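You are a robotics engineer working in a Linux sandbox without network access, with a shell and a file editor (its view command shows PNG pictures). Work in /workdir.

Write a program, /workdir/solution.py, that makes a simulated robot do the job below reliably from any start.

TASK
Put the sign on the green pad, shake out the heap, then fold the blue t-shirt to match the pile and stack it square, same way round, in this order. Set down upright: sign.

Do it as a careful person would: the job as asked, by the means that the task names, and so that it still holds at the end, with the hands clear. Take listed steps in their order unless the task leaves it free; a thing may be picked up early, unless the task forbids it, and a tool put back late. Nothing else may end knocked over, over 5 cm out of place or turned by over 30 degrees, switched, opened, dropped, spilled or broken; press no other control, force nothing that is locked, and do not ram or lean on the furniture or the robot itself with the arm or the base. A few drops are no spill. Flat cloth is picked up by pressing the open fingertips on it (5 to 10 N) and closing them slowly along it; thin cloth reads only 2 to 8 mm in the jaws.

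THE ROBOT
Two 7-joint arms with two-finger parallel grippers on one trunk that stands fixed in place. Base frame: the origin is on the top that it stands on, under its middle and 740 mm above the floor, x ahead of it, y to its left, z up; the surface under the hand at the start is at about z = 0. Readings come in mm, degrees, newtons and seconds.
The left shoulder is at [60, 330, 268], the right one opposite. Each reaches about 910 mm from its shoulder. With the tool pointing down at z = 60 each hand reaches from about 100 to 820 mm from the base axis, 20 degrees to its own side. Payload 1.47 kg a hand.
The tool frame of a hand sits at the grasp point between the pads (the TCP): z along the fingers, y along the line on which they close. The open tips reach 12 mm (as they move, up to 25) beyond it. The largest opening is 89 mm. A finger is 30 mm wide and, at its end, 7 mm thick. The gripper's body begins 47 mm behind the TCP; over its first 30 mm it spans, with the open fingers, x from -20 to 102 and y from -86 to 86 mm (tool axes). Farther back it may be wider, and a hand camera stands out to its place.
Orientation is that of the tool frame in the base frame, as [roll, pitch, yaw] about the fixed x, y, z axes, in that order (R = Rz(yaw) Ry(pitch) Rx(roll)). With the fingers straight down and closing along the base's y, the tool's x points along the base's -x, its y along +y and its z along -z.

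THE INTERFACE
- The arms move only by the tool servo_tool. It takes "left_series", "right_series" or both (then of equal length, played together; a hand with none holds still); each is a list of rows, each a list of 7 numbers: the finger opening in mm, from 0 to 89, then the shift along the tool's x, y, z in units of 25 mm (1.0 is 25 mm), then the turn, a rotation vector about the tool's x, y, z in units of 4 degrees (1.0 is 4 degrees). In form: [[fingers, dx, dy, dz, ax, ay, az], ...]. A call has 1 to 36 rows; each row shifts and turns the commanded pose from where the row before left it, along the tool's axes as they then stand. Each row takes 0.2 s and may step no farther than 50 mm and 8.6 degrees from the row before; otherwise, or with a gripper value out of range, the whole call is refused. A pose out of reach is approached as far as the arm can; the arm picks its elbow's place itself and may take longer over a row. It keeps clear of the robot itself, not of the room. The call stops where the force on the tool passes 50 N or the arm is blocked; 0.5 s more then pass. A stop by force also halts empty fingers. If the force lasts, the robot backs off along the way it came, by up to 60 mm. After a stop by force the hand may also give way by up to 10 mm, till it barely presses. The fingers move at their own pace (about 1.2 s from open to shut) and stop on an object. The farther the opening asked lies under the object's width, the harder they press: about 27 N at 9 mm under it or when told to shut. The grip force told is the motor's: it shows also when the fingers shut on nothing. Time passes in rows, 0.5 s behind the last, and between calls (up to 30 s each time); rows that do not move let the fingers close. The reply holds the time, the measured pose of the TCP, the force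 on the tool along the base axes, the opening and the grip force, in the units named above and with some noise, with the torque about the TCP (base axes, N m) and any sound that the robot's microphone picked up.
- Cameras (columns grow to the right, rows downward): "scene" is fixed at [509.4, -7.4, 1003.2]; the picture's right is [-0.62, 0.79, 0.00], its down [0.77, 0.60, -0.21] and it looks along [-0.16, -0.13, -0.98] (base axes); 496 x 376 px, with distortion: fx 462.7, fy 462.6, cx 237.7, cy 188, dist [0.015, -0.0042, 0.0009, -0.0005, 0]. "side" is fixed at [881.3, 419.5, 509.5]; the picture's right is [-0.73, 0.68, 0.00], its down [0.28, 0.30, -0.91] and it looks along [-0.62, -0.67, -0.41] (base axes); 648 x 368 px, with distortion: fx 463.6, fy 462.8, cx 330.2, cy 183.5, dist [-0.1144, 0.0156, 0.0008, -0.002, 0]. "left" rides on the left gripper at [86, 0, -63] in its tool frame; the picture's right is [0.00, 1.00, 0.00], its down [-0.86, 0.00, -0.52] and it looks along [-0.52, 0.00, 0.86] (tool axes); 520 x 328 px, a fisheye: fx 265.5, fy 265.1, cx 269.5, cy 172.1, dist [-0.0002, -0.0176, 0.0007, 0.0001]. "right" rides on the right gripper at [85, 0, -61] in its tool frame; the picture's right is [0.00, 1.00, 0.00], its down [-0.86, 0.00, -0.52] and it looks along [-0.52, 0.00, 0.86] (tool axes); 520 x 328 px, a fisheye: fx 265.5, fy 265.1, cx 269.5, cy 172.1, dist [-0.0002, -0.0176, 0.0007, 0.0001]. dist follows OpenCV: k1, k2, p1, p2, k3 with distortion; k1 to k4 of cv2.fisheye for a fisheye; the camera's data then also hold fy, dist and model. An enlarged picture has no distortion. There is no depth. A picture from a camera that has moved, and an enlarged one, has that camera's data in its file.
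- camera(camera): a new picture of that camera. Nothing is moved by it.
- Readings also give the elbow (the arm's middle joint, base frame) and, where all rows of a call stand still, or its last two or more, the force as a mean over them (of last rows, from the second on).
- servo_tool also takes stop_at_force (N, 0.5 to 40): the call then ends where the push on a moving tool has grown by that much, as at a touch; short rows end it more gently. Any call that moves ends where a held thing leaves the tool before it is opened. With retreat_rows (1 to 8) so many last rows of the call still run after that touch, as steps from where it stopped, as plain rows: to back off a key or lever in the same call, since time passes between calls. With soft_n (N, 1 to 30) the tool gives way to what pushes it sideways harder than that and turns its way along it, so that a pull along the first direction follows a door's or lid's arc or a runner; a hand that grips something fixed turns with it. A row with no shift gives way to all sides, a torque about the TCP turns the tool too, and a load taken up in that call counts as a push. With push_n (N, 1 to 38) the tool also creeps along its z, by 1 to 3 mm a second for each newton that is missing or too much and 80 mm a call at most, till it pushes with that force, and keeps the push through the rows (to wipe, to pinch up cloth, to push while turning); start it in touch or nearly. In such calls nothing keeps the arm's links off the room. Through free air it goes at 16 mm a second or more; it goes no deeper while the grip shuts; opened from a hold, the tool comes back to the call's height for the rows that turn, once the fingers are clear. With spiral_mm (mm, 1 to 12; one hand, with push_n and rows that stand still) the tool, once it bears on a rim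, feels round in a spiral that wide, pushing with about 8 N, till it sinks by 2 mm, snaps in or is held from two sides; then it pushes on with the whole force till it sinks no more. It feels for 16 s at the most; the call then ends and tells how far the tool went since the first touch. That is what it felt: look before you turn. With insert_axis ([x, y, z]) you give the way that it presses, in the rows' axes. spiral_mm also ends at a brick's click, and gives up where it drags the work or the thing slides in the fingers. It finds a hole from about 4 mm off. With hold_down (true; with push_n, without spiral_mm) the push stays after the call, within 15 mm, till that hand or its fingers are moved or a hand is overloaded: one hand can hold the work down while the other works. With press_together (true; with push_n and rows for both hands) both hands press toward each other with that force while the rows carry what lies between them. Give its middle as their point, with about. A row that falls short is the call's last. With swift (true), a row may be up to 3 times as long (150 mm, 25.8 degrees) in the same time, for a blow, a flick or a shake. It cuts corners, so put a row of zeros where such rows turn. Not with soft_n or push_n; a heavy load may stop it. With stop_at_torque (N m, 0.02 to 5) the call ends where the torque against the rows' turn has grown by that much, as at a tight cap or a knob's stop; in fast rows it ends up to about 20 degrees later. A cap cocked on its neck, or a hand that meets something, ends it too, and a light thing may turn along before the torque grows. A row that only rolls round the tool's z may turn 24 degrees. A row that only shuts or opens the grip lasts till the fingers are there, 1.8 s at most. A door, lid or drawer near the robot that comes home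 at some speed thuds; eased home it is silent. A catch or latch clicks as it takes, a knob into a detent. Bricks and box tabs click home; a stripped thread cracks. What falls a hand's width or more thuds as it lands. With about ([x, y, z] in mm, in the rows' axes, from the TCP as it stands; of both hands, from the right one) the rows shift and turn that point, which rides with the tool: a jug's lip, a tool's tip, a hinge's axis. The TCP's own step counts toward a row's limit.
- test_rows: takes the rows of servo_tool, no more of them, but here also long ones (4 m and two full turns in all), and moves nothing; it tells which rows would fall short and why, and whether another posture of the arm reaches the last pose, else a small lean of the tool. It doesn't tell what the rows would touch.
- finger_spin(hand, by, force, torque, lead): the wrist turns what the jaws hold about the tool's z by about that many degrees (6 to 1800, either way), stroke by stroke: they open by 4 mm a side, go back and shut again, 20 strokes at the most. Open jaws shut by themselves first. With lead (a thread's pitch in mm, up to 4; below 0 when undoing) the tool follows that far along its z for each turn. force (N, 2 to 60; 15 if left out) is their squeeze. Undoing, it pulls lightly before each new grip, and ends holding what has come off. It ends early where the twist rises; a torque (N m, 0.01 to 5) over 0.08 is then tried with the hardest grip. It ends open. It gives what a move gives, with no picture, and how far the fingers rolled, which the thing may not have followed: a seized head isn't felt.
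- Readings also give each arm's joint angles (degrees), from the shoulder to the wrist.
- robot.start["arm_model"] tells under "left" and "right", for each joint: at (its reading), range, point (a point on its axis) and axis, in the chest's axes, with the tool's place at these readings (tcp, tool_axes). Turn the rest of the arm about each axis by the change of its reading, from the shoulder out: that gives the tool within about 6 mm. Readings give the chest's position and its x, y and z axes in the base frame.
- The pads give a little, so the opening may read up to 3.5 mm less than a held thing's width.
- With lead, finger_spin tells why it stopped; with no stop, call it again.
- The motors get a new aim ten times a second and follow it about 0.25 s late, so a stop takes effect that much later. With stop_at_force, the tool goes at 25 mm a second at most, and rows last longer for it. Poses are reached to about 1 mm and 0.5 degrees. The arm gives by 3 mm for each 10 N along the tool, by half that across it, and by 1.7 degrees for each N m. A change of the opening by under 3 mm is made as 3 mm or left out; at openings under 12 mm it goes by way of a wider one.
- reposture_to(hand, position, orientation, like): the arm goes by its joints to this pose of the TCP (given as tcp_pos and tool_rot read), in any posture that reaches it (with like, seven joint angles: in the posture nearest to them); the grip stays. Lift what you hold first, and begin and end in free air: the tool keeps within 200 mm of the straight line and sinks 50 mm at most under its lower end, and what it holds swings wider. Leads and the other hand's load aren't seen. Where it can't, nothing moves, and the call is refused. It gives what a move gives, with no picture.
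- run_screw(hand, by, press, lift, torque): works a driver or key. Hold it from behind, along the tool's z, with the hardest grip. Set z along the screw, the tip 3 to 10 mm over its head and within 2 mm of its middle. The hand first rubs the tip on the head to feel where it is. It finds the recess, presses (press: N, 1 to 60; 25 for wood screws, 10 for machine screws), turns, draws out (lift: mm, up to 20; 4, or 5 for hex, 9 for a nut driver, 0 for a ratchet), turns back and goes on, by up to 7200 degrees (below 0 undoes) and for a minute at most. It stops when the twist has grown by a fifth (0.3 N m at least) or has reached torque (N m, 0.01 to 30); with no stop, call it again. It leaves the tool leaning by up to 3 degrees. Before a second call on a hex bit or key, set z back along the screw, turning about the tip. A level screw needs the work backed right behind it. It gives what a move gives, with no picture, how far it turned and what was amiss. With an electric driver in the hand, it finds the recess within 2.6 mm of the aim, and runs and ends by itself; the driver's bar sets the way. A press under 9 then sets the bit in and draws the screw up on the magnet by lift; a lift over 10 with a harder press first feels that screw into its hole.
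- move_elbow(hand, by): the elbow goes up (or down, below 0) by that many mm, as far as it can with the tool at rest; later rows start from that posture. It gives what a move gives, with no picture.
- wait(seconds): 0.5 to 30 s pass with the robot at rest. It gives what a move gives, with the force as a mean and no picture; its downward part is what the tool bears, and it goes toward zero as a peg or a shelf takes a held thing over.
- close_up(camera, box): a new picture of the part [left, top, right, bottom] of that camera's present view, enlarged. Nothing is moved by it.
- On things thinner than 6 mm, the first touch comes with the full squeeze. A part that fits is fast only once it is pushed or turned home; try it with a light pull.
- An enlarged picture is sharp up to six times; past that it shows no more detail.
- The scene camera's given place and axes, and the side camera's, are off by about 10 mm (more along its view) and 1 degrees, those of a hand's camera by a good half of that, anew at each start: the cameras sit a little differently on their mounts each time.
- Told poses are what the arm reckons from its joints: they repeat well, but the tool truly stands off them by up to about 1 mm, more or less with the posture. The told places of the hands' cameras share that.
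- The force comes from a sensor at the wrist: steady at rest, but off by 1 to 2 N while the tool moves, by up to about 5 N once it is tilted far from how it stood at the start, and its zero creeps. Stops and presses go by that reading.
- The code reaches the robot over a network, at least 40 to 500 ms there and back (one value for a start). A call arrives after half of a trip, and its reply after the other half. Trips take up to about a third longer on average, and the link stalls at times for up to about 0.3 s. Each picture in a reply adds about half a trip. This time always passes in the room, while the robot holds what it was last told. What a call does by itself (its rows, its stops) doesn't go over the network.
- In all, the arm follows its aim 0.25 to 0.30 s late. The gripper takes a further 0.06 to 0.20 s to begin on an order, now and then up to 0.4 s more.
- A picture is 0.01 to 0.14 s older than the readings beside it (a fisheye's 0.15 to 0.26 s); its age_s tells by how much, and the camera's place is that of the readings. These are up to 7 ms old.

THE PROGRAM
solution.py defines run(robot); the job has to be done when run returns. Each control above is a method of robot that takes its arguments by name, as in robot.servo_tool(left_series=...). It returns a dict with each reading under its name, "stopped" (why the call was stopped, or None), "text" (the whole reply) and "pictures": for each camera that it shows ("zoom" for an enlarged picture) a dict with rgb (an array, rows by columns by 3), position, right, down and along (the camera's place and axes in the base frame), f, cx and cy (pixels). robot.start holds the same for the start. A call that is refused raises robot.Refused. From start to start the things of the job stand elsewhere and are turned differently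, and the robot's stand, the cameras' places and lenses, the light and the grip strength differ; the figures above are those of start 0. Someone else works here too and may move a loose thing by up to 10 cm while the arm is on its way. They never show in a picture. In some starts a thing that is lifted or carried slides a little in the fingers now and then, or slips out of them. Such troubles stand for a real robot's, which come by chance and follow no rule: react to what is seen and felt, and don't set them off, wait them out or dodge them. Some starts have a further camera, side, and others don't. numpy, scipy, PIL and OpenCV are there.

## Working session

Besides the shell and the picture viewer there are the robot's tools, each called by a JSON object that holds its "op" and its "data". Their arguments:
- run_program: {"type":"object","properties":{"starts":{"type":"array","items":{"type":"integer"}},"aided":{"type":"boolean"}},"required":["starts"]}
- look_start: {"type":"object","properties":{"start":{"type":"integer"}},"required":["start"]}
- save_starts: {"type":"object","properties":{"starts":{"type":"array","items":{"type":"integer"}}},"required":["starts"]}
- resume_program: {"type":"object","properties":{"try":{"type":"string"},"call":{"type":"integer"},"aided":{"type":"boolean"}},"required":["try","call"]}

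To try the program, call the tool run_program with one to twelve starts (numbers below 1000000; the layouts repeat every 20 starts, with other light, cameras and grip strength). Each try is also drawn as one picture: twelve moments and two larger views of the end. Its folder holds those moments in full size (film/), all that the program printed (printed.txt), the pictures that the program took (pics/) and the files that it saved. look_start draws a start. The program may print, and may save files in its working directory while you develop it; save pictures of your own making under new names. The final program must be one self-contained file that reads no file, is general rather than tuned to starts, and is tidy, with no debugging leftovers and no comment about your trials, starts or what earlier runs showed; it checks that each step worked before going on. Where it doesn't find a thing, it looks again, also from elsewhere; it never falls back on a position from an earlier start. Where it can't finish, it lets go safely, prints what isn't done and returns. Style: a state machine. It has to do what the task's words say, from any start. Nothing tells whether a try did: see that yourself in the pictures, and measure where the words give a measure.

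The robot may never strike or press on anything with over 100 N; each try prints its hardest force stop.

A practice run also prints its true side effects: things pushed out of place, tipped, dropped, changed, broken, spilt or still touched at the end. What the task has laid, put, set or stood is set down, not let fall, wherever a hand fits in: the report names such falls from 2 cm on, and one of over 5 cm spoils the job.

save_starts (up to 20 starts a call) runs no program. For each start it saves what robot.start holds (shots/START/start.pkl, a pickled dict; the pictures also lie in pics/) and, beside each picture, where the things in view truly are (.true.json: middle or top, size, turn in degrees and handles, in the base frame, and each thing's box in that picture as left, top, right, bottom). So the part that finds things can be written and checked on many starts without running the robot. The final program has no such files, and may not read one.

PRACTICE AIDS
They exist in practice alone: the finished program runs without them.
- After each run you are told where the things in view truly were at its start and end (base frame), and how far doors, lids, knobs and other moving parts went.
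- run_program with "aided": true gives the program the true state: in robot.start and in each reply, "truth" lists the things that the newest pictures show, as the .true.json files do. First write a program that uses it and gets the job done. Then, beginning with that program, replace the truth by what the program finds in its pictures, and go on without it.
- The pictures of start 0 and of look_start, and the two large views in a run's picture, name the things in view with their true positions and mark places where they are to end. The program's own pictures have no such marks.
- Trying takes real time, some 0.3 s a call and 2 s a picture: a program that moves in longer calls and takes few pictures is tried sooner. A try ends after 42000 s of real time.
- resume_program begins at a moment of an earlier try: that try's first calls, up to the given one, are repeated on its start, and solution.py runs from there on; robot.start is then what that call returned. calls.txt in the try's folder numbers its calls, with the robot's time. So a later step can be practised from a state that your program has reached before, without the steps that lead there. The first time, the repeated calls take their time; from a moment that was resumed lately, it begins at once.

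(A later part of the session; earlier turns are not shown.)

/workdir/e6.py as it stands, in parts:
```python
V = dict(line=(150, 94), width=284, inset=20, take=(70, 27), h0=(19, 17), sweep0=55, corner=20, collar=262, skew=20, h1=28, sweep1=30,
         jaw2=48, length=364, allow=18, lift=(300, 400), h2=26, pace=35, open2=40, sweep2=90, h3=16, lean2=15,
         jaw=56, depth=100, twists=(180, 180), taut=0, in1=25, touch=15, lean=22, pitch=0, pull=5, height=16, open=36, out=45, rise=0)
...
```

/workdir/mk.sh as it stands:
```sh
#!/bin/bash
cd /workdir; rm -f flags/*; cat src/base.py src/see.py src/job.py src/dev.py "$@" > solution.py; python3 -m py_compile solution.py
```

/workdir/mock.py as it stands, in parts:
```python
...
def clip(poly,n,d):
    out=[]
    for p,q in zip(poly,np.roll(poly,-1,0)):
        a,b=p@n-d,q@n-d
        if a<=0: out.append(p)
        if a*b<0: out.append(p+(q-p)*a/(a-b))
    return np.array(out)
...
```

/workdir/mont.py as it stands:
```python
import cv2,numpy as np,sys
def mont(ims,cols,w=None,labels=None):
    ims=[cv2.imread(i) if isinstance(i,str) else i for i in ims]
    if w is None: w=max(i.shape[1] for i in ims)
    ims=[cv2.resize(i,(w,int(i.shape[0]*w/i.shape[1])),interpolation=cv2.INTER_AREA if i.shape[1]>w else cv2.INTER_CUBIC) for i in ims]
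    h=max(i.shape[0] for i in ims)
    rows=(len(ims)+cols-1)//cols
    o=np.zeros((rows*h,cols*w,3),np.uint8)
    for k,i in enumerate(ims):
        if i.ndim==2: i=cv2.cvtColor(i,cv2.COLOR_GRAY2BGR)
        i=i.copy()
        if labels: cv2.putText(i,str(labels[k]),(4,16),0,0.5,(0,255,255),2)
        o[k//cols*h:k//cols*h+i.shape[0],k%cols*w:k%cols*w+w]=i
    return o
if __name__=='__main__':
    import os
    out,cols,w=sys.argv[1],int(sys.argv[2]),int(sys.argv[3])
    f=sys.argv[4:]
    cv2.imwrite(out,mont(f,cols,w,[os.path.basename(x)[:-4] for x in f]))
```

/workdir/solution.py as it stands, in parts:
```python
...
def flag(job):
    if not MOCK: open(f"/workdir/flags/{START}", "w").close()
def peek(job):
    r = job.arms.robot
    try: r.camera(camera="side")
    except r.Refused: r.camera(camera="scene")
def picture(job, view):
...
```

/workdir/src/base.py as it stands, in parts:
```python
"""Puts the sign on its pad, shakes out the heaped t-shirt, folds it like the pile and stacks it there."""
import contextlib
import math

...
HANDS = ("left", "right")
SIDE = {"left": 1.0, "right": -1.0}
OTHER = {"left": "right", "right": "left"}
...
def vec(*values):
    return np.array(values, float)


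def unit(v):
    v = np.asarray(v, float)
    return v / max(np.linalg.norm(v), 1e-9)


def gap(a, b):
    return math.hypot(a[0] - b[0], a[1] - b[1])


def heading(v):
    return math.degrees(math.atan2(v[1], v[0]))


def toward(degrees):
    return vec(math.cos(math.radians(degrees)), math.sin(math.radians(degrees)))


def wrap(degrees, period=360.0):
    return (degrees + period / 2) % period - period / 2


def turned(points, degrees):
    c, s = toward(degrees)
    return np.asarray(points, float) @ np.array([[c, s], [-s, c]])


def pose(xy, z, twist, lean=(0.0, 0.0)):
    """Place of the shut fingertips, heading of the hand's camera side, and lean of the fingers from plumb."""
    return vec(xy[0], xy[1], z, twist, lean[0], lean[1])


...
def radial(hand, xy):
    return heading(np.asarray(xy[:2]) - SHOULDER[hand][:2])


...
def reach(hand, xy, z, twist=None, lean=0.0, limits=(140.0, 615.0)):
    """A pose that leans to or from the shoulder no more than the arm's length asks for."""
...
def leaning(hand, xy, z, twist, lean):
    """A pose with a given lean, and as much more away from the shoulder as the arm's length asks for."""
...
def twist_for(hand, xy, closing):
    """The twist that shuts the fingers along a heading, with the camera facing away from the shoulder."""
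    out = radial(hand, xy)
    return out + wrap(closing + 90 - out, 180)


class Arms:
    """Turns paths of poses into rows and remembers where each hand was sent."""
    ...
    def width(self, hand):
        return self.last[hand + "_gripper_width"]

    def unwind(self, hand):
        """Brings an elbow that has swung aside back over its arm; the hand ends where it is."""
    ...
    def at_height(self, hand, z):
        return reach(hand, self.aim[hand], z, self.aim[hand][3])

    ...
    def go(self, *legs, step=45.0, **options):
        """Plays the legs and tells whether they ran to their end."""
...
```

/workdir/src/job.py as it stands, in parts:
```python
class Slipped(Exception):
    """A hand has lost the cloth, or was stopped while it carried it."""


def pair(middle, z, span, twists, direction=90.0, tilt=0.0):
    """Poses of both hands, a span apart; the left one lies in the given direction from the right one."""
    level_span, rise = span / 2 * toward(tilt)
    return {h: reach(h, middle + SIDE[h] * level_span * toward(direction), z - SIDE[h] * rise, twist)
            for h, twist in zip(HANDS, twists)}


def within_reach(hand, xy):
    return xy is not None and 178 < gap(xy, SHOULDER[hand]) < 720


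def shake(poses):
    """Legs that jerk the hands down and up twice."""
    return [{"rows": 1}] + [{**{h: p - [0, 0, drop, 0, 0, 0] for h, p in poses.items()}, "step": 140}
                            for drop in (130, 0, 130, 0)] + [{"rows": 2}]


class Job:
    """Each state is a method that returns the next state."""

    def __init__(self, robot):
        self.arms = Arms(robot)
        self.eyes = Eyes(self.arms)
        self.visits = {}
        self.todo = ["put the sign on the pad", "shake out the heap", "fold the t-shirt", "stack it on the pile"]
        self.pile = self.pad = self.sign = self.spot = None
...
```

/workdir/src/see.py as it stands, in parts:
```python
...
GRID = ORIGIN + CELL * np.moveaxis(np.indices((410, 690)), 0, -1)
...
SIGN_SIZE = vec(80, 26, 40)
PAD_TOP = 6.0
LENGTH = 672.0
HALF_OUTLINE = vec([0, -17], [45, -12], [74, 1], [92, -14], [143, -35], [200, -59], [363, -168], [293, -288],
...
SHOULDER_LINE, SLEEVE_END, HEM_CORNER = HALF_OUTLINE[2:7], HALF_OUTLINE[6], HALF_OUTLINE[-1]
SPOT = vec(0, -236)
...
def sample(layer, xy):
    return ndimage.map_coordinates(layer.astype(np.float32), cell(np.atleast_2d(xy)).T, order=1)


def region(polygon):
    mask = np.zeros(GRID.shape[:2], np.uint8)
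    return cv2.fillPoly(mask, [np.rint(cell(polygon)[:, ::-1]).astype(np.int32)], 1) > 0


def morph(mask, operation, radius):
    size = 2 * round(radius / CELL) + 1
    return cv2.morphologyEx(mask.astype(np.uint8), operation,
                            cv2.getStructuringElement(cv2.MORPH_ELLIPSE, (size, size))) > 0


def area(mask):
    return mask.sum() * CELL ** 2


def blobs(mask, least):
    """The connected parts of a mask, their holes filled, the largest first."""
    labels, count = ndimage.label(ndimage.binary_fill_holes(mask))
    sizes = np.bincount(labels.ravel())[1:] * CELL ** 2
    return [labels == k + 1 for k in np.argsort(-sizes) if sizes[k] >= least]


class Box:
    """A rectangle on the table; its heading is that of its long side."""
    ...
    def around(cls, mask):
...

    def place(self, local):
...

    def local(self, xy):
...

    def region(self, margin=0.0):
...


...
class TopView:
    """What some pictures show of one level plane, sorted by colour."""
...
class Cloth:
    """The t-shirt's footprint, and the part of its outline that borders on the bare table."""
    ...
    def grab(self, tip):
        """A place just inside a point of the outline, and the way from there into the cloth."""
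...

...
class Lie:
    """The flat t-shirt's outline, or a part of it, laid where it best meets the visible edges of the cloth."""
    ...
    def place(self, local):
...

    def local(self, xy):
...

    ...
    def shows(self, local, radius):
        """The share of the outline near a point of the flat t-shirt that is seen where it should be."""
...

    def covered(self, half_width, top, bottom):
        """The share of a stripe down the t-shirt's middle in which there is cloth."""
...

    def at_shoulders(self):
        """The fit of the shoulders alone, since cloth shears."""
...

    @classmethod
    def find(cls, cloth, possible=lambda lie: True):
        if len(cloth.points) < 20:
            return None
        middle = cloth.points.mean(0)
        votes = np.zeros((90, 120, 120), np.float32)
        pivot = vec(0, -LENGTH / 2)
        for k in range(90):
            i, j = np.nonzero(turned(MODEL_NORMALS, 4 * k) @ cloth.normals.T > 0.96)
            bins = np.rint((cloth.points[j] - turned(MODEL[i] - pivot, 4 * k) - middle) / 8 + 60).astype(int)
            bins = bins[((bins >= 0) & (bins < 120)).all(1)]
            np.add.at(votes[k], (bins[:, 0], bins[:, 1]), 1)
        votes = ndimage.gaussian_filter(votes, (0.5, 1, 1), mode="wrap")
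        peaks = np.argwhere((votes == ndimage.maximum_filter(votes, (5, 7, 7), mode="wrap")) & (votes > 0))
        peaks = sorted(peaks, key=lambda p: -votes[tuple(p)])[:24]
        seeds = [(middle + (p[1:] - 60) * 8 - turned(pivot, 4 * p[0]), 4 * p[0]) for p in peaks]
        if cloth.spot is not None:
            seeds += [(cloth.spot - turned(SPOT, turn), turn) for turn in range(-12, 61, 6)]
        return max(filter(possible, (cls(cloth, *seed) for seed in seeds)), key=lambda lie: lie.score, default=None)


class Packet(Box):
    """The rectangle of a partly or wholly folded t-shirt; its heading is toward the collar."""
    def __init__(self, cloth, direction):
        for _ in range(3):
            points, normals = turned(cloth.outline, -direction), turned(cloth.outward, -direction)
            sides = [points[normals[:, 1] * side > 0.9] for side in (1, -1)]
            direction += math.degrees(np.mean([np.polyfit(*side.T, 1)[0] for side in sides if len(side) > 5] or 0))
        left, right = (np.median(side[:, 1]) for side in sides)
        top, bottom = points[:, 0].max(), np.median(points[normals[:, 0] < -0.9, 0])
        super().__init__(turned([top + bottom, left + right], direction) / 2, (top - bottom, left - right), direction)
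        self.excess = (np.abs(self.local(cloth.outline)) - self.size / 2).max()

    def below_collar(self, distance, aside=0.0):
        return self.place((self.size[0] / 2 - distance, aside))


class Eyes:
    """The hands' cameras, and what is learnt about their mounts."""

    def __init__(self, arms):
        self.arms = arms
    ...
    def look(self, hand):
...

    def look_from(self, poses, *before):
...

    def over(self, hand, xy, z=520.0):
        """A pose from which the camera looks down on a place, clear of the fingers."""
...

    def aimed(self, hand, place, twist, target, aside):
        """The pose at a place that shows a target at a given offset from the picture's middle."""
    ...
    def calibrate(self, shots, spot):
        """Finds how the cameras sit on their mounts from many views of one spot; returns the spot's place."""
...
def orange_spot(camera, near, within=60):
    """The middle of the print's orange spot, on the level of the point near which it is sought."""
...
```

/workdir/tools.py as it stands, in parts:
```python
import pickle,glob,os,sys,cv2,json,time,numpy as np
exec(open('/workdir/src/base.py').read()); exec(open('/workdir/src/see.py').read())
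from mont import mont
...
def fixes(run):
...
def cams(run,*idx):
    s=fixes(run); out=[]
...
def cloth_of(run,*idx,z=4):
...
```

View /workdir/v/a.jpg

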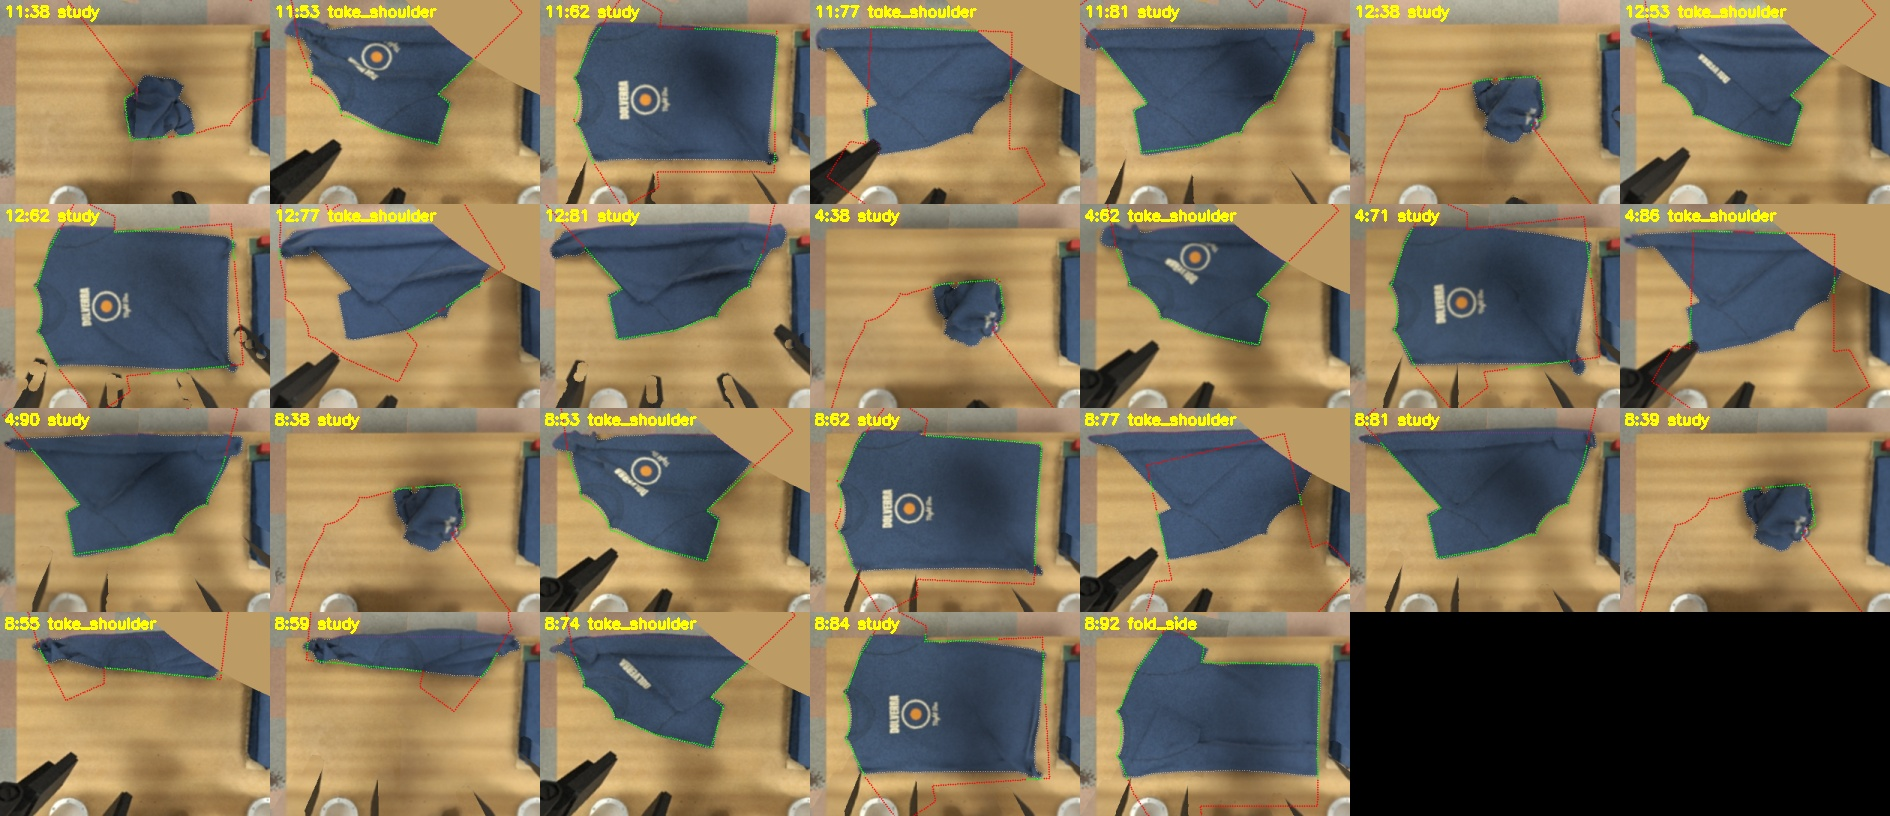

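```bash
cd /workdir
python3 - <<'E'
import re
s=open('src/job.py').read()
head=s[:s.index("class Job:")]
new = head + '''def on_table(hand, xy, twist, surface=0.0):
    return reach(hand, xy, surface + 4, twist, limits=(100, 635))


def scooping(hand, xy, twist, lean, jaw):
    """A pose at the edge of several layers that leans so that the outer finger runs along the table."""
    return on_table(hand, xy, twist, jaw / 2 * toward(np.linalg.norm(lean))[1]) + [0, 0, 0, 0, *lean]


class Job:
    """Each state is a method that returns the next state."""

    def __init__(self, robot):
        self.arms = Arms(robot)
        self.eyes = Eyes(self.arms)
        self.visits = collections.Counter()
        self.done = set()
        self.pile = self.pad = self.sign = self.far_edge = None
        self.cloth = self.lie = self.packet = None
        self.pile_top = 40.0
        self.rope_twist = -80.0

    # Finding things

    def survey(self):
        """Finds the pile, calibrates both cameras on its print and measures the table."""
        n = wrap(self.visits["survey"] - 1, 3)
        cameras = self.eyes.look_from({"left": reach("left", (340 + 50 * n, 200 - 70 * n), 560, 0, 25),
                                       "right": reach("right", (340 + 50 * n, -380 + 70 * n), 560, 0, 25)})
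        if not self.find_pile(cameras):
            return self.survey
        spot = orange_spot(cameras[1], np.append(self.pile.centre, self.pile_top), 130)
        if spot is None:
            return self.survey
        shots = list(zip(HANDS, cameras))
        for views in CALIBRATION_VIEWS:
            poses = {h: self.eyes.aimed(h, spot + offset, twist, spot, aside)
                     for h, (offset, twist, aside) in zip(HANDS, views)}
            shots += zip(HANDS, self.eyes.look_from(poses))
        spot = self.eyes.calibrate(shots, spot)
        if spot is None:
            return self.survey
        self.pile_top = spot[2]
        cameras = self.eyes.look_from({"left": self.eyes.over("left", (420, 200)),
                                       "right": self.eyes.over("right", self.pile.place((40, 0)), 430)})
        if not self.find_pile(cameras[1:]):
            return self.survey
        table = blobs(morph(TopView(cameras, 0).bare, cv2.MORPH_OPEN, 10), 0)[0]
        self.far_edge = np.percentile([GRID[table[:, k], k, 0].max() for k in np.flatnonzero(table.sum(0) > 200)], 20)
        say("far edge", self.far_edge)  # dev
        return self.fetch_sign

    def find_pile(self, cameras):
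        """The green pad, and the pile: the blue rectangle next to it."""
        pads = [Box.around(m) for m in blobs(TopView(cameras, PAD_TOP).green, 2500)]
        blue = morph(TopView(cameras, self.pile_top - 6).blue, cv2.MORPH_OPEN, 12)
        piles = [(Box.around(m), m) for m in blobs(blue, 6e4)]
        pairs = [(pad, pile) for pad in pads for pile, mask in piles
                 if pad.size[0] < 200 and area(mask) > 0.8 * pile.size.prod() and gap(pad.centre, pile.centre) < 350]
        if pairs:
            self.pad, self.pile = min(pairs, key=lambda both: gap(both[0].centre, both[1].centre))
            say("pad", self.pad.centre.round(), self.pad.size.round(), round(self.pad.heading, 1), "pile", self.pile.centre.round(), self.pile.size.round(), round(self.pile.heading, 1))  # dev
        return bool(pairs)

    def look_at_pile(self):
        self.find_pile(self.eyes.look_from({"right": self.eyes.over("right", self.pile.place((90, 20)), 430)}))

    def find_sign(self, cameras, base=0.0):
        """The sign's footprint: where it shows both at the level of its foot and at that of its top."""
        low, high = (morph(TopView(cameras, base + z).red, cv2.MORPH_CLOSE, 6) for z in (2, SIGN_SIZE[2] - 2))
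        masks = blobs(ndimage.binary_fill_holes(low) & ndimage.binary_fill_holes(high), 600)
        boxes = [box for box in map(Box.around, masks) if box.size[0] < 130]
        say("sign", [(b.centre.round(), b.size.round(), round(b.heading, 1)) for b in boxes])  # dev
        return min(boxes, key=lambda box: np.abs(box.size - SIGN_SIZE[:2]).sum(), default=None)

    def look_at_sign(self, xy, direction):
        above = reach("right", xy, 160, 80 + wrap(direction - 80, 180))
        self.arms.go({"right": above, "grip": {"right": 70}, "step": 110}, {"rows": 3})
        self.sign = self.find_sign([self.eyes.look("right")], PAD_TOP * (gap(xy, self.pad.centre) < 60))

    # The sign

    def fetch_sign(self):
        arms, n = self.arms, wrap(self.visits["fetch_sign"] - 1, 3)
        before = self.sign or self.find_sign(self.look_down({"right": (520, -180 + 140 * n)}, 520))
        if before is None:
            return self.fetch_sign
        self.look_at_sign(before.centre, before.heading)
        if self.sign is None or gap(self.sign.centre, before.centre) > 25:
            return self.fetch_sign
        xy, twist = self.sign.centre, arms.aim["right"][3] + wrap(self.sign.heading - arms.aim["right"][3], 180)
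        opening = SIGN_SIZE[1] + (12 if sample(self.pile.region(65), xy)[0] else 44)
        arms.go({"right": reach("right", xy, 56, twist), "grip": {"right": opening}, "step": 50}, {"rows": 1})
        if arms.go({"right": reach("right", xy, GRASP_HEIGHT, twist)}, step=6, stop_at_force=6):
            arms.go({"grip": {"right": SIGN_SIZE[1] - 7}})
            if self.holds_sign():
                return self.place_sign
        return self.leave_sign(opening)

    def holds_sign(self):
        return self.arms.last["right_grasp_force"] > 5 and abs(self.arms.width("right") - SIGN_SIZE[1] + 1) < 5

    def place_sign(self):
        """Carries the sign low, clear of the pile, and lowers it till the pad bears it."""
        arms = self.arms
        away = toward(self.pad.heading + 90)
        away *= np.sign(away @ (self.pad.centre - self.pile.centre))
        goal, now = self.pad.centre + 6 * away, arms.aim["right"]
        twist, z = now[3] + wrap(self.pad.heading - now[3], 180), GRASP_HEIGHT + PAD_TOP + 19
        lane = self.pad.place((np.clip(self.pad.local(now)[0], -130, 130), 0)) + 20 * away
        path = [{"right": reach("right", xy, z, twist)} for xy in (lane, goal + 14 * away, goal)]
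        if arms.go({"right": arms.at_height("right", z), "step": 10}, *path, step=25) and self.holds_sign():
            arms.go({"right": arms.at_height("right", z - 26)}, step=2, stop_at_force=2.5)
        return self.leave_sign(SIGN_SIZE[1] + 9)

    def leave_sign(self, opening):
        arms = self.arms
        self.sign = Box(arms.aim["right"][:2], SIGN_SIZE[:2], arms.aim["right"][3])
        arms.go({"grip": {"right": opening}, "rows": 4}, {"right": arms.at_height("right", 75), "step": 25})
        return self.check_sign

    def check_sign(self):
        """The sign has to stand upright and wholly on the pad."""
        self.done.discard(SIGN)
        self.look_at_sign(self.sign.centre, self.sign.heading)
        self.look_at_pile()
        if self.sign is None or abs(self.sign.size[1] - SIGN_SIZE[1]) > 8 or \\
                (np.abs(self.pad.local(self.sign.centre)) > (PAD_SIZE - SIGN_SIZE[:2]) / 2).any():
            return self.fetch_sign
        self.done.add(SIGN)
        return self.finish if STACK in self.done else self.study

    # Handling cloth

    def holds(self, *hands):
        return all(self.arms.grip[h] == 0 and self.arms.width(h) > 1 for h in hands)

    def pinch(self, poses, jaw=50.0, clear=100.0, push=6, closing=(1, 1, 0.5, 0)):
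        """Presses the open fingertips on the cloth and shuts them along it. If a hand gets none, they let go."""
        arms = self.arms
        high = {h: reach(h, p, p[2] + clear, p[3]) for h, p in poses.items()}
        arms.go({**high, "grip": dict.fromkeys(poses, jaw), "step": 100}, {"rows": 1}, {**poses, "step": 40})
        if all(gap(arms.aim[h], p) < 10 and arms.aim[h][2] < p[2] + 40 for h, p in poses.items()):
            if not arms.go(*[{"grip": dict.fromkeys(poses, jaw * share)} for share in closing], push_n=push):
                arms.go({"grip": dict.fromkeys(poses, 0)})
            if self.holds(*poses):
                return True
        self.let_go(*poses, opening=jaw)
        return False

    def let_go(self, *hands, opening=36, sweep=None):
        """Opens and rises; a sweep, which is a change of pose, first lays the pinched-up edge flat."""
        arms = self.arms
        legs = [] if sweep is None else [{**{h: arms.aim[h] + sweep * share for h in hands}, "step": 22}
                                         for share in ([0.1, 0.1, 1, 0, 0.3, 0.3], 1)]
        ends = legs[-1] if legs else arms.aim
        arms.go({"grip": dict.fromkeys(hands, opening), "rows": 3}, *legs,
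                {h: reach(h, ends[h], ends[h][2] + 90, ends[h][3]) for h in hands})

    def carry(self, *legs, **options):
        held = [h for h in HANDS if self.holds(h)]
        if not (self.arms.go(*legs, **options) or "stop_at_force" in options) or not self.holds(*held):
            raise Slipped

    def span(self):
        return np.linalg.norm(self.arms.aim["left"][:3] - self.arms.aim["right"][:3])

    def between_hands(self):
        return (self.arms.aim["left"][:2] + self.arms.aim["right"][:2]) / 2

    def stretch(self, most):
        """Draws the hands apart till the cloth between them is taut; returns their distance."""
        aim = self.arms.aim
        apart = np.append(unit(aim["left"][:3] - aim["right"][:3]) * most / 2, [0, 0, 0])
        self.carry({h: aim[h] + SIDE[h] * apart for h in HANDS}, step=4.5, stop_at_force=3)
        say("span", round(self.span()))  # dev
        return self.span() - 4

    def beside_pile(self, span):
        """The y of the hands' middle at which cloth of that span is laid clear of the pile and the sign."""
        return self.pile.centre[1] + self.pile.size[1] / 2 + 65 + span / 2

    # Seeing cloth

    def look_down(self, places, z):
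        cameras = self.eyes.look_from({h: self.eyes.over(h, xy, z) for h, xy in places.items()})
        for h in places:
            self.arms.unwind(h)
        return cameras

    def find_cloth(self, cameras, z):
        view = TopView(cameras, z)
        table = GRID[..., 0] < self.far_edge
        view.bare &= table
        masks = blobs(view.blue & table & ~self.pile.region(25), 5000)
        self.view = view  # dev
        return Cloth(view, masks[0]) if masks else None

    def see_cloth(self, places, z=520.0, height=4.0):
        """Looks down on the given places, and from beside them if no cloth shows."""
        for shift in ((0, 0), (-80, 60), (70, -60)):
            self.cloth = self.find_cloth(self.look_down({h: np.add(xy, shift) for h, xy in places.items()}, z), height)
            if self.cloth:
                return self.cloth
        raise Slipped

    def see_lie(self, places, z=520.0, possible=lambda lie: True):
        self.lie = Lie.find(self.see_cloth(places, z), possible)
        picture(self, self.view)  # dev
        return self.lie

    def see_packet(self, direction):
        self.packet = Packet(self.see_cloth({"left": (340, 260), "right": (340, -40)}, height=10), direction)
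        self.lie = None; picture(self, self.view); packet = self.packet  # dev
        say("packet", packet.centre.round(), packet.size.round(), round(packet.heading, 1), round(packet.excess), "spot", None if self.cloth.spot is None else (packet.local(self.cloth.spot) - [packet.size[0] / 2, 0]).round())  # dev
        return self.packet

    def on_shoulder(self, lateral):
        """A place just inside the shoulder's edge as it really lies, that far from the t-shirt's middle."""
        lie = self.lie.at_shoulders()
        up = toward(lie.turn + 90)
        edge = self.cloth.edge(lie.place((lateral, np.interp(abs(lateral), *SHOULDER_LINE.T))), up, 70)
        return None if edge is None else edge - 24 * up

    def hem_corner(self, side):
        points = GRID[self.cloth.mask]
        return points[np.argmax(points @ toward(self.lie.turn - 90 + 45 * side))]

    def on_hem(self, side, distance):
        """A place just inside the hem, that far from one of its corners."""
        up = toward(self.lie.turn + 90)
        edge = self.cloth.edge(self.hem_corner(side) - side * distance * toward(self.lie.turn), -up, 70)
        return None if edge is None else edge + 18 * up

    def line_grabs(self, **places):
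        """Poses at the ends of a line along the t-shirt, with the fingers shutting across it."""
        if not all(within_reach(h, xy) for h, xy in places.items()):
            return None
        turn = self.lie.turn
        return {h: on_table(h, xy, twist_for(h, xy, turn) if h == "right" else turn - 90) for h, xy in places.items()}

    # Shaking out

    def study(self):
        """Looks at the loose t-shirt and chooses the next step."""
        self.done -= {SHAKE, FOLD, STACK}
        if self.arms.last["time"] > LAST_START:
            return self.finish
        lie = self.see_lie({"left": (400, 260), "right": (400, -40)})
        if lie:
            if abs(lie.turn) < 20 and lie.shows((0, 0), 130) > 0.6 and lie.covered(110, -45, -560) > 0.97:
                return self.turn_over if lie.face_up else self.take_side
            if -20 < lie.turn < 75 and lie.shows((-SEAM, -60), 70) > 0.6:
                return self.take_side
        return self.take_tip

    def take_tip(self):
        """Takes the wearer's left sleeve by its end, or else what sticks out most."""
        if self.visits["take_tip"] > 1: flag(self)  # dev
        lie, tips = self.lie, self.cloth.tips()
        if lie:
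            ends = [SLEEVE_END * [side, 1] for side in ((1, -1) if lie.face_up else (-1, 1))]
            tips = [self.cloth.corner(lie.place(end), unit(lie.place(end) - lie.place(SPOT)))
                    for end in ends if lie.shows(end, 60) > 0.7] + tips
        return self.hang_by(*next((tip for tip in tips if within_reach("left", tip[0])), tips[0]))

    def hang_by(self, xy, inward, surface=0.0):
        out = radial("left", xy)
        twist = out + wrap(heading(inward) - out)
        twist, self.rope_twist = (twist, -80) if abs(twist - out) < 132 else (out + wrap(twist - out, 180), 100)
        say("tip", xy.round(), round(heading(inward)), "twist", round(twist), self.rope_twist)  # dev
        self.arms.go({"right": pose((300, min(xy[1] - 300, -420)), 420, -20), "step": 110})
        return self.draw_out if self.pinch({"left": on_table("left", xy, twist, surface)}, clear=180) else self.recover

    def draw_out(self):
        """Lets the t-shirt hang from one hand, shakes it and draws it out on the table like a rope."""
        arms = self.arms
        hand = "left" if self.holds("left") else "right"
        other, side = OTHER[hand], SIDE[hand]
        twist = self.rope_twist if hand == "left" else np.clip(arms.aim[hand][3], -100, 100)
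        top = {hand: reach(hand, (LANE, 60 * side), 1020, twist - 50 * side)}
        self.carry({hand: arms.at_height(hand, max(arms.aim[hand][2], 250)), "step": 80},
                   {**top, other: pose((330, -400 * side), 420, -10 * side), "step": 100}, *shake(top))
        first, last = (-180, 460) if hand == "left" else (300, -220)
        self.carry({hand: reach(hand, (LANE, first), 800, twist - 50 * side)},
                   {hand: reach(hand, (LANE, first + 50 * side), 690, twist - 50 * side)},
                   {hand: reach(hand, (LANE, last), 350, twist)}, step=80)
        return self.take_end

    def take_end(self):
        """The free hand takes the end that hung lowest: the corner across from the one that is held."""
        holder = "left" if self.holds("left") else "right"
        hand, held = OTHER[holder], self.arms.aim[holder]
        cloth = self.see_cloth({hand: (LANE, held[1] - SIDE[holder] * 440)}, 440)
        self.lie = None; picture(self, self.view)  # dev
        xy, inward = cloth.grab(max(cloth.outline, key=lambda p: gap(p, held) * (SIDE[holder] * (held[1] - p[1]) > 0)))
        say("end", xy.round(), round(heading(inward)))  # dev
        if self.pinch({hand: on_table(hand, xy, twist_for(hand, xy, heading(inward)))}):
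            return self.spread
        return self.take_end if self.visits["take_end"] % 3 else self.draw_out

    def spread(self):
        """Shakes the t-shirt between both hands, first aslant so that no sleeve stays draped over it,
        and lays it away from the robot. A short span shows that the hands hold the wrong parts."""
        arms = self.arms
        twists, span = [arms.aim[h][3] for h in HANDS], self.span() + 50
        aslant = pair(vec(430, 110), 650, span, twists, tilt=60)
        aslant["left"][4:] += 45 * toward(-80)
        self.carry({h: arms.at_height(h, max(arms.aim[h][2], 250)) for h in HANDS}, aslant,
                   *shake({"right": aslant["right"]}), pair(vec(450, 110), 680, span + 10, twists), step=110)
        span = self.stretch(170)
        if span < 722 and self.visits["spread"] % 2:
            self.let_go("right")
            return self.draw_out
        y, far = span / 2 - 255, self.far_edge - 40
        self.carry(*shake(pair(vec(450, 110), 680, span, twists)),
                   pair(vec(205, y), 540, span - 10, twists), pair(vec(200, y), 480, span - 10, twists),
                   pair(vec(300, y), 405, span - 10, twists), pair(vec(far - 5, y), 120, span - 25, twists),
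                   {**pair(vec(far, y), 25, span - 35, twists), "step": 45}, step=70)
        self.let_go("left")
        return self.take_shoulder

    def take_shoulder(self):
        """The left hand takes the shoulder on the side whose hem corner the right hand holds."""
        held = self.arms.aim["right"]
        lie = self.see_lie({"left": (330, 130)}, 480, lambda lie: gap(lie.place(HEM_CORNER * [-1, 1]), held) < 220)
        grabs = lie and lie.shows((-SEAM, -60), 70) > 0.6 and self.line_grabs(left=self.on_shoulder(-SEAM))
        if not grabs:
            self.let_go("right")
            return self.study
        return self.lay_flat if self.pinch(grabs) else self.take_shoulder

    def take_side(self):
        """Takes a shoulder and the hem corner below it. The near pair keeps the same face up, the far pair turns it."""
        lie = self.lie
        for side in (1, -1) if lie.turn < 20 and not lie.face_up else (-1, 1):
            grabs = self.line_grabs(left=self.on_shoulder(side * SEAM))
            corner = self.hem_corner(side)
            xy, inward = self.cloth.grab(corner)
            if grabs and within_reach("right", xy) and gap(corner, lie.place(HEM_CORNER * [side, 1])) < 140:
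                grabs["right"] = on_table("right", xy, twist_for("right", xy, heading(inward)))
                return self.lay_flat if self.pinch(grabs) else self.study
        return self.take_tip

    def lay_flat(self):
        """Shakes the t-shirt by one side and draws it over the table's far edge toward the robot."""
        arms = self.arms
        twists = (-90, np.clip(arms.aim["right"][3] - self.lie.turn, -60, 90))

        def at(x, y, z, span, tilt=7):
            return pair(vec(x, y), z, span, twists, 88.5, tilt)
        self.carry({h: arms.at_height(h, 200) for h in HANDS}, at(480, 70, 680, self.span() + 30), step=90)
        span = self.stretch(110)
        x, y = self.far_edge + 55, self.beside_pile(span)
        self.carry(*shake(at(480, 70, 680, span)), at(x, y, 610, span), at(x, y, 130, span),
                   {**at(x - 175, y, 70, span, 0), "step": 50}, {**at(215, y, 20, span - 5, 0), "step": 50}, step=80)
        self.let_go(*HANDS)
        return self.study

    # Folding

    def turn_over(self):
        """Lifts the far fold line and lays the t-shirt face down with that side folded over."""
        self.done.add(SHAKE)
        grabs = self.line_grabs(left=self.on_shoulder(V["line"][0]), right=self.on_hem(1, V["line"][1]))
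        say("grabs", grabs and {h: (g[:2].round(), self.lie.local(g).round(), round(g[3])) for h, g in grabs.items()})  # dev
        if grabs is None:
            return self.take_side
        if not self.pinch(grabs, 40):
            return self.study
        start, span = self.between_hands(), self.span()
        twists = [self.arms.aim[h][3] - self.lie.turn for h in HANDS]
        far, y = self.far_edge + 55, self.beside_pile(span)

        def at(x, z, extra=25):
            return pair(vec(x, y), z, span + extra, twists)
        self.carry(pair(start - [10, 0], 70, span + 10, twists), at(start[0] - 20, 330), at(560, 640),
                   *shake(at(560, 640)), at(far, 580), at(far, 140), {**at(far - 175, 80), "step": 50},
                   {**at(300, 40), "step": 50}, {**at(self.far_edge - V["back"], 16, 8), "step": 35}, step=80)
        self.let_go(*HANDS)
        return self.fold_side

    def near_crease(self):
        """The folded edge that faces the robot: its distance from the middle at the shoulder and at the hem."""
        lie = self.lie
        edges = [self.cloth.edge(lie.place((-WIDTH / 2, y)), -toward(lie.turn), 100) for y in np.linspace(-90, -630, 13)]
        edges = np.array([lie.local(edge) for edge in edges if edge is not None])
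        say("near", edges[:, :1].T.round().tolist() if len(edges) else None)  # dev
        return np.polyval(np.polyfit(edges[:, 1], -edges[:, 0], 1), [-60, -LENGTH]) if len(edges) > 10 else np.zeros(2)

    def fold_side(self):
        """Takes the far sleeve and hem corner and folds that side over."""
        lie = self.see_lie({"left": (380, 260), "right": (380, -40)}, possible=lambda lie: abs(lie.turn) < 15)
        if not lie or lie.face_up:
            return self.study
        near = self.near_crease()
        if (np.abs(near - WIDTH / 2) > (20, 34)).any():
            return self.study
        far = WIDTH - near
        far[0] = np.clip(far[0], WIDTH / 2 - 10, WIDTH / 2 + 12)
        ends = lie.place(np.column_stack([far, [-60, -LENGTH]]))
        turn = heading(ends[0] - ends[1]) - 90
        across = toward(turn)
        lateral = min(310, lie.local((self.far_edge - 32, lie.place(SLEEVE_END)[1]))[0])
        corner = self.cloth.edge(self.hem_corner(1) + 20 * toward(turn + 90), across)
        places = {"left": self.on_shoulder(lateral), "right": None if corner is None else corner - 20 * across}
        if not all(within_reach(h, places[h]) for h in HANDS):
            return self.study
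        say("grabs", {h: (g.round(), lie.local(g).round()) for h, g in places.items()}, near.round(), far.round())  # dev
        twists = {h: turn - 90 * SIDE[h] for h in HANDS}
        if not self.pinch({h: on_table(h, places[h], twists[h]) for h in HANDS}, 40):
            return self.fold_side
        start = {h: self.arms.aim[h][:2] for h in HANDS}
        gathered, height = dict(zip(HANDS, V["take"])), dict(zip(HANDS, V["h0"]))

        def at(h, angle):
            c, s = toward(angle)
            flap = (start[h] - ends[0]) @ across
            arm = flap - gathered[h] * angle / 180
            return reach(h, start[h] + (arm * c - flap) * across, height[h] * angle / 180 + 4 + 0.8 * arm * s, twists[h])
        self.carry(*[{h: at(h, angle) for h in HANDS} for angle in range(30, 181, 30)], step=35)
        self.let_go(*HANDS, sweep=vec(*(-55 * across), -6, 0, 0, 0))
        return self.pull_strip

    def strip_corners(self, below, end, inside):
        """Places at the corners of one end of the strip (end 1 is that of the collar), a little inside its edge.
        The hand whose arm is nearer to that end takes the near corner."""
        strip, places = self.packet, {}
        along = end * toward(strip.heading)
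        for h in HANDS:
            outward = toward(strip.heading + 90) * SIDE[h] * end
            side = self.cloth.edge(strip.below_collar(below) + WIDTH / 2 * outward, outward)
            edge = None if side is None else self.cloth.edge(side - V["corner"] * outward + 35 * along, along)
            places[h] = None if edge is None else edge - inside * along
        say("corners", [None if p is None else strip.local(p).round().tolist() for p in places.values()])  # dev
        return places if all(within_reach(h, places[h]) for h in HANDS) else None

    def pull_strip(self):
        """Draws the hem onto the pile, which brings the shoulders within reach of both hands."""
        strip = self.see_packet(90.0)
        places = strip.measures((LENGTH, WIDTH), (35, 20), 25) and self.strip_corners(strip.size[0] - 35, -1, 12)
        if not places:
            return self.study
        up, twists = toward(strip.heading), (strip.heading - 100, strip.heading - 90)
        if not self.pinch({h: on_table(h, places[h], twist, 4) for h, twist in zip(HANDS, twists)}, 40):
            return self.pull_strip
        start, span, top = self.between_hands(), self.span(), self.pile_top + 9
        pull = strip.below_collar(0)[1] - V["collar"]

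        def at(share, z):
            return pair(start + share * vec(V["skew"], -pull), z, span + 4, twists, strip.heading - 90)
        self.carry(at(0, 60), at(0.15, top + 60), at(0.8, top + 60), at(0.9, top + V["h1"]), step=35)
        self.let_go(*HANDS, opening=V["open1"], sweep=vec(*(-V["sweep1"] * up), 0, 0, 0, 0))
        return self.fold_collar

    def see_hem(self, expected, direction):
        """The middle of the hem, seen past the half of the strip that hangs from the hands."""
        cloth = self.find_cloth([self.eyes.look(h) for h in HANDS], 6)
        if cloth is None:
            raise Slipped
        self.cloth = cloth; picture(self, self.view)  # dev
        frame = Box(expected, (0, 0), direction)

        def edge(starts, turn, within):
            found = [cloth.edge(frame.place(start), toward(direction + turn), within) for start in starts]
            return np.median([frame.local(p) for p in found if p is not None] or starts, 0)
        hem = edge([(0, aside) for aside in range(-90, 91, 30)], 180, 110)[0]
        sides = [edge([(hem + k, side * WIDTH / 2) for k in (25, 45, 65, 85)], side * 90, 50)[1] for side in (1, -1)]
        say("hem", round(hem), np.round(sides), frame.place((hem, np.mean(sides))).round())  # dev
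        return frame.place((hem, np.mean(sides)))

    def fold_collar(self):
        """Lifts the shoulders, which draws the hem back off the pile, and folds the collar half over the hem half."""
        strip, jaw = self.see_packet(90.0), V["jaw2"]
        places = abs(strip.size[1] - WIDTH) < 24 and self.strip_corners(70, 1, jaw / 2 - V["out2"])
        if not places:
            return self.study
        up, twist = toward(strip.heading), strip.heading - 90
        if not self.pinch({h: scooping(h, places[h], twist, -V["scoop2"] * up, jaw) for h in HANDS}, jaw, push=7,
                          closing=(1, 1, 1, 0.66, 0.33, 0)):
            return self.fold_collar
        start, span = self.between_hands(), self.span()
        along, aside = strip.local(start)
        flap = V["length"] - (strip.size[0] / 2 - along + jaw / 2) - 18
        farthest = start + up * (V["lift"][0] - start[1]) / up[1]

        def at(middle, z, slack=0.0):
            return pair(middle, z, span + 4 - slack, (twist, twist), strip.heading + 90)
        self.carry(at(start + 10 * up, 80), at(farthest, V["lift"][1]), {"rows": 1},
                   at(farthest - 35 * up, flap + 45), {"rows": 2}, step=40)
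        hem = self.see_hem(farthest - 365 * up, strip.heading)
        crease = hem + turned((LENGTH - 11 - V["length"], aside), strip.heading)
        peek(self)  # dev
        path = [at(crease - flap * c * up, V["h2"] + flap * s, V["slack"] * share) for c, s, share in FOLD_ARC]
        self.carry(*path[:3], step=35); peek(self); path = path[3:]  # dev
        self.carry(*path, step=35)
        peek(self)  # dev
        self.let_go(*HANDS, opening=V["open2"], sweep=vec(*(-V["sweep2"] * up), V["h3"] - V["h2"], 0, *(-V["lean2"] * up)))
        return self.stack

    # Stacking

    def stack(self):
        """Takes the packet by both side edges, turns it and lays it on the pile, the fold first."""
        arms, packet = self.arms, self.see_packet(-90.0)
        peek(self)  # dev
        if not (packet.measures(self.pile.size + (6, -12), V["tolerance"], 35) and packet.shows_print()):
            return self.take_back
        self.done.add(FOLD)
        self.look_at_pile()
        pile, top, depth, twist = self.pile, self.pile_top + 9, V["depth"], packet.heading + 180
        outward = {h: SIDE[h] * toward(packet.heading - 90) for h in HANDS}
        places = {h: packet.below_collar(depth) + (packet.size[1] / 2 - V["bite"]) * outward[h] for h in HANDS}
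        if not self.pinch({h: scooping(h, places[h], twist, -V["scoop"] * outward[h], V["jaw"]) for h in HANDS},
                          V["jaw"], push=8, closing=(1, 1, 1, 0.75, 0.5, 0.5, 0.25, 0.25, 0)):
            return self.stack
        start, span = self.between_hands(), self.span()
        turn, hanging = wrap(pile.heading + 180 - packet.heading), packet.size[0] - depth
        far, aside = packet.size[0] / 2 - 4, packet.local(start)[1]

        def at(middle, z, share, inward, pitch=0.0):
            direction = packet.heading - 90 + share * turn
            return {h: leaning(h, middle + SIDE[h] * span / 2 * toward(direction), z, twist + share * turn,
                               pitch * toward(direction + 90) - SIDE[h] * inward * toward(direction)) for h in HANDS}

        def over_pile(along, z, inward, pitch=0.0):
            return at(pile.place((along, -aside)), top + z, 1, inward, pitch)
        self.carry(at(start, 70, 0, 12), at(start - 90 * toward(packet.heading), top + hanging + 60, 0, 15), step=40)
        peek(self)  # dev
        self.carry(at(pile.place((0, 190)), top + hanging + 70, 0.6, 20), over_pile(far - 70, hanging + 60, 45),
                   {**over_pile(far - V["touch"], hanging + 25, 45), "step": 20}, {"rows": 2})
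        peek(self)  # dev
        end = depth - far
        path = [over_pile(end + along, z, V["lean"], pitch) for along, z, pitch in V["path"]]
        self.carry(over_pile(far - V["touch"], hanging - 20, 45), path[0], {**path[1], "step": 22}, step=35)
        peek(self)  # dev
        self.carry(*path[2:], step=12)
        peek(self)  # dev
        out = {h: vec(*(SIDE[h] * V["out"] * toward(pile.heading + 90)), 4, 0, 0, 0) for h in HANDS}
        arms.go({"grip": dict.fromkeys(HANDS, V["open"]), "rows": 3}, {**{h: arms.aim[h] + out[h] for h in HANDS}, "step": 12},
                {h: arms.aim[h] + out[h] * 1.3 + [0, 0, 80, 0, 0, 0] for h in HANDS})
        return self.check_stack

    def check_stack(self):
        """The pile with the t-shirt on it has to show the pile's outline, with the print where it belongs."""
        pile = self.pile
        self.arms.go({"left": reach("left", (330, -100), 300, -120), "step": 100})
        self.arms.go({"left": pose((330, 200), 400, -20), "right": self.eyes.over("right", pile.centre, 500), "step": 110})
        view = TopView(self.look_down({"right": pile.place((-20, 0))}, 500), self.pile_top + 22)
        masks = [m for m in blobs(morph(view.blue, cv2.MORPH_OPEN, 4), 6e4) if sample(m, pile.centre)[0]]
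        if not masks:
            return self.check_stack
        self.cloth = Cloth(view, masks[0])
        packet = self.packet = Packet(self.cloth, pile.heading + 180)
        offsets = np.abs(pile.local(packet.centre)) + np.abs(packet.size - pile.size) / 2
        say("stack", self.pile.local(packet.centre).round(), packet.size.round(), round(wrap(packet.heading - self.pile.heading - 180), 1), round(packet.excess), "spot", None if self.cloth.spot is None else (packet.local(self.cloth.spot) - [packet.size[0] / 2, 0]).round(), offsets.round())  # dev
        peek(self)  # dev
        if not (packet.measures(pile.size - (0, 4), 18, 15) and packet.shows_print() and offsets.max() < 20):
            return self.take_back
        self.done |= {FOLD, STACK}
        return self.check_sign

    def take_back(self):
        """Takes a packet that is not neat by the wearer's left shoulder, to shake it out again."""
        self.done -= {FOLD, STACK}
        if self.arms.last["time"] > LAST_START:
            return self.finish
        packet = self.packet
        xy, inward = self.cloth.corner(packet.below_collar(40, 10 - WIDTH / 2), toward(packet.heading - 45))
        return self.hang_by(xy, inward, (self.pile_top + 9) * (gap(packet.centre, self.pile.centre) < 120))

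    # Trouble, and the end

    def recover(self):
        """After a slip or a miss: one hand starts again with what it still holds, or the t-shirt is sought anew."""
        held = [h for h in HANDS if self.holds(h)]
        self.let_go(*[h for h in HANDS if h not in held[:1]])
        if held:
            return self.draw_out
        if self.packet and not self.find_cloth(self.look_down({"left": (400, 260), "right": (400, -40)}, 520), 4):
            return self.check_stack
        return self.study

    def finish(self):
        """Lays down what a hand still holds, raises the hands and tells what is not done."""
        arms = self.arms
        with contextlib.suppress(arms.robot.Refused):
            held = [h for h in HANDS if self.holds(h)]
            if held:
                arms.go({h: reach(h, (LANE, 100 + 200 * SIDE[h]), 40, arms.aim[h][3]) for h in held})
                self.let_go(*held)
            arms.go({h: arms.at_height(h, max(arms.aim[h][2], 300)) for h in HANDS})
        left = [step for step in STEPS if step not in self.done]
        print("Not done: " + "; ".join(left) if left else "All done.")


def run(robot):
    job = Job(robot)
    state = job.survey
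    while state:
        job.visits[state.__name__] += 1
        if job.visits[state.__name__] > MOST_VISITS:
            state = job.finish
        try:
            state = state()
        except (Slipped, robot.Refused):
            state = job.recover if SIGN in job.done else job.finish
'''
consts='''
# The job.
SIGN, SHAKE, FOLD, STACK = STEPS = ("put the sign on the pad", "shake out the heap", "fold the t-shirt",
                                    "stack it on the pile")
MOST_VISITS = 12  # of any one state
LAST_START = 900.0  # seconds after which the t-shirt is not begun anew
GRASP_HEIGHT = 15.0  # of the fingertips on the sign
LANE = 420.0  # the x at which the t-shirt is drawn out
SEAM = 198.0  # from the t-shirt's middle to the end of a shoulder
WIDTH = 264.0  # of the strip with both sides folded in; it widens a little when it is carried
# The collar's way over the fold: run and height as shares of the half's length, and share of the hands' slack.
FOLD_ARC = ((-0.1, 0.95, 1), (0.35, 0.72, 1), (0.72, 0.38, 0.8), (0.93, 0.12, 0.1), (1, 0, 0))
# Views of the pile's print for the left and the right hand: place, twist, and where it shows in the picture.
CALIBRATION_VIEWS = (
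    (((-100, 430, 330), 20, (0.5, -0.1)), ((-20, 0, 440), 50, (0.4, -0.1))),
    (((-40, 450, 470), -20, (0.7, -0.2)), ((-100, -170, 240), 20, (-0.5, -0.2))),
    (((-40, 430, 400), -45, (0.0, 0.0)), ((-20, 0, 160), 0, (0.0, -0.2))),
    (((40, 340, 240), -60, (0.5, -0.2)), ((-30, -40, 260), -55, (-0.4, 0.0))),
    (((20, 420, 270), -115, (-0.4, -0.1)), ((0, 20, 330), -100, (0.5, -0.2))),
)

'''
new = "\n"+consts+new.replace('"""A hand has lost the cloth, or was stopped while it carried it."""','"""The cloth has left a hand or is not where it should be, or a hand was stopped while it carried it."""')
open('src/job.py','w').write(new)

s=open('src/see.py').read()
s=s.replace("PAD_TOP = 6.0\n","PAD_SIZE, PAD_TOP = vec(130, 56), 6.0\n")
s=s.replace('''        return max(filter(possible, (cls(cloth, *seed) for seed in seeds)), key=lambda lie: lie.score, default=None)''',
'''        lies = [cls(cloth, *seed) for seed in seeds]
        say("   best score", max([round(l.score) for l in lies if possible(l)], default=None))  # dev
        return max((lie for lie in lies if lie.score > 600 and possible(lie)), key=lambda lie: lie.score, default=None)''')
s=s.replace('''    def find(cls, cloth, possible=lambda lie: True):
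''','''    def find(cls, cloth, possible):
        """The best of the possible fits, if any is good."""
''')
s=s.replace('''        self.excess = (np.abs(self.local(cloth.outline)) - self.size / 2).max()
''','''        self.excess = (np.abs(self.local(cloth.outline)) - self.size / 2).max()
        self.spot = cloth.spot

    def measures(self, size, tolerance, excess):
        return (np.abs(self.size - size) < tolerance).all() and self.excess < excess

    def shows_print(self):
        """Whether the print lies in the middle and its full way below the collar."""
        return self.spot is not None and gap(self.spot, self.below_collar(-SPOT[1])) < 22
''')
open('src/see.py','w').write(s)
s=open('src/base.py').read()
s=s.replace("import contextlib\n","import collections\nimport contextlib\n")
open('src/base.py','w').write(s)
E
cat > t12.py <<'E'
import sys
from tools import *
say=lambda *a:None
for s in (4,7,16,11):
    R=f'022_start{s}'; J=fixes(R)['job']; pile=Box(*J['pile'][1:])
    idx=[int(os.path.basename(f)[:3]) for f in sorted(glob.glob(f'runs/{R}/raw/*_right.pkl'))]
    k=int(os.path.basename(sorted(glob.glob(f'runs/{R}/states/???_stack.pkl'))[-1])[:3]); i=[x for x in idx if x>k]
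    cs,view,cloth=cloth_of(R,i[0]-1,i[0],z=10); p=Packet(cloth,-90.)
    print(s,'table',p.size.round(),round(p.excess),(p.local(cloth.spot)-[p.size[0]/2,0]).round())
    for n,z in ((i[1],J['pile_top']),(i[2],J['pile_top']+22)):
        view=TopView(cams(R,n),z); m=[m for m in blobs(morph(view.blue,cv2.MORPH_OPEN,4),6e4) if sample(m,pile.centre)[0]][0]
        c=Cloth(view,m); p=Packet(c,pile.heading+180)
        print('   ',n,pile.size.round(),pile.local(p.centre).round(),p.size.round(),round(p.excess),(p.local(c.spot)-[p.size[0]/2,0]).round(), round(wrap(p.heading-pile.heading-180),1))
E
python3 t12.py
```

```text
4 table [344. 287.] 17 [-233.    4.]
    107 [364. 286.] [8. 1.] [349. 268.] 23 [-225.    7.] 7.8
    122 [364. 286.] [-1.  8.] [348. 303.] 6 [-220.   -7.] -1.7
7 table [348. 288.] 19 [-230.    2.]
    105 [362. 286.] [15.  9.] [346. 270.] 27 [-212.   17.] 8.2
    120 [362. 286.] [-3. -4.] [342. 301.] 9 [-216.   -4.] 1.3
16 table [351. 291.] 24 [-237.   -8.]Traceback (most recent call last):
  File "/workdir/t12.py", line 11, in <module>
    view=TopView(cams(R,n),z); m=[m for m in blobs(morph(view.blue,cv2.MORPH_OPEN,4),6e4) if sample(m,pile.centre)[0]][0]
                                 ~~~~~~~~~~~~~~~~~~~~~~~~~~~~~~~~~~~~~~~~~~~~~~~~~~~~~~~~~~~~~~~~~~~~~~~~~~~~~~~~~~~~~^^^
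IndexError: list index out of range
```

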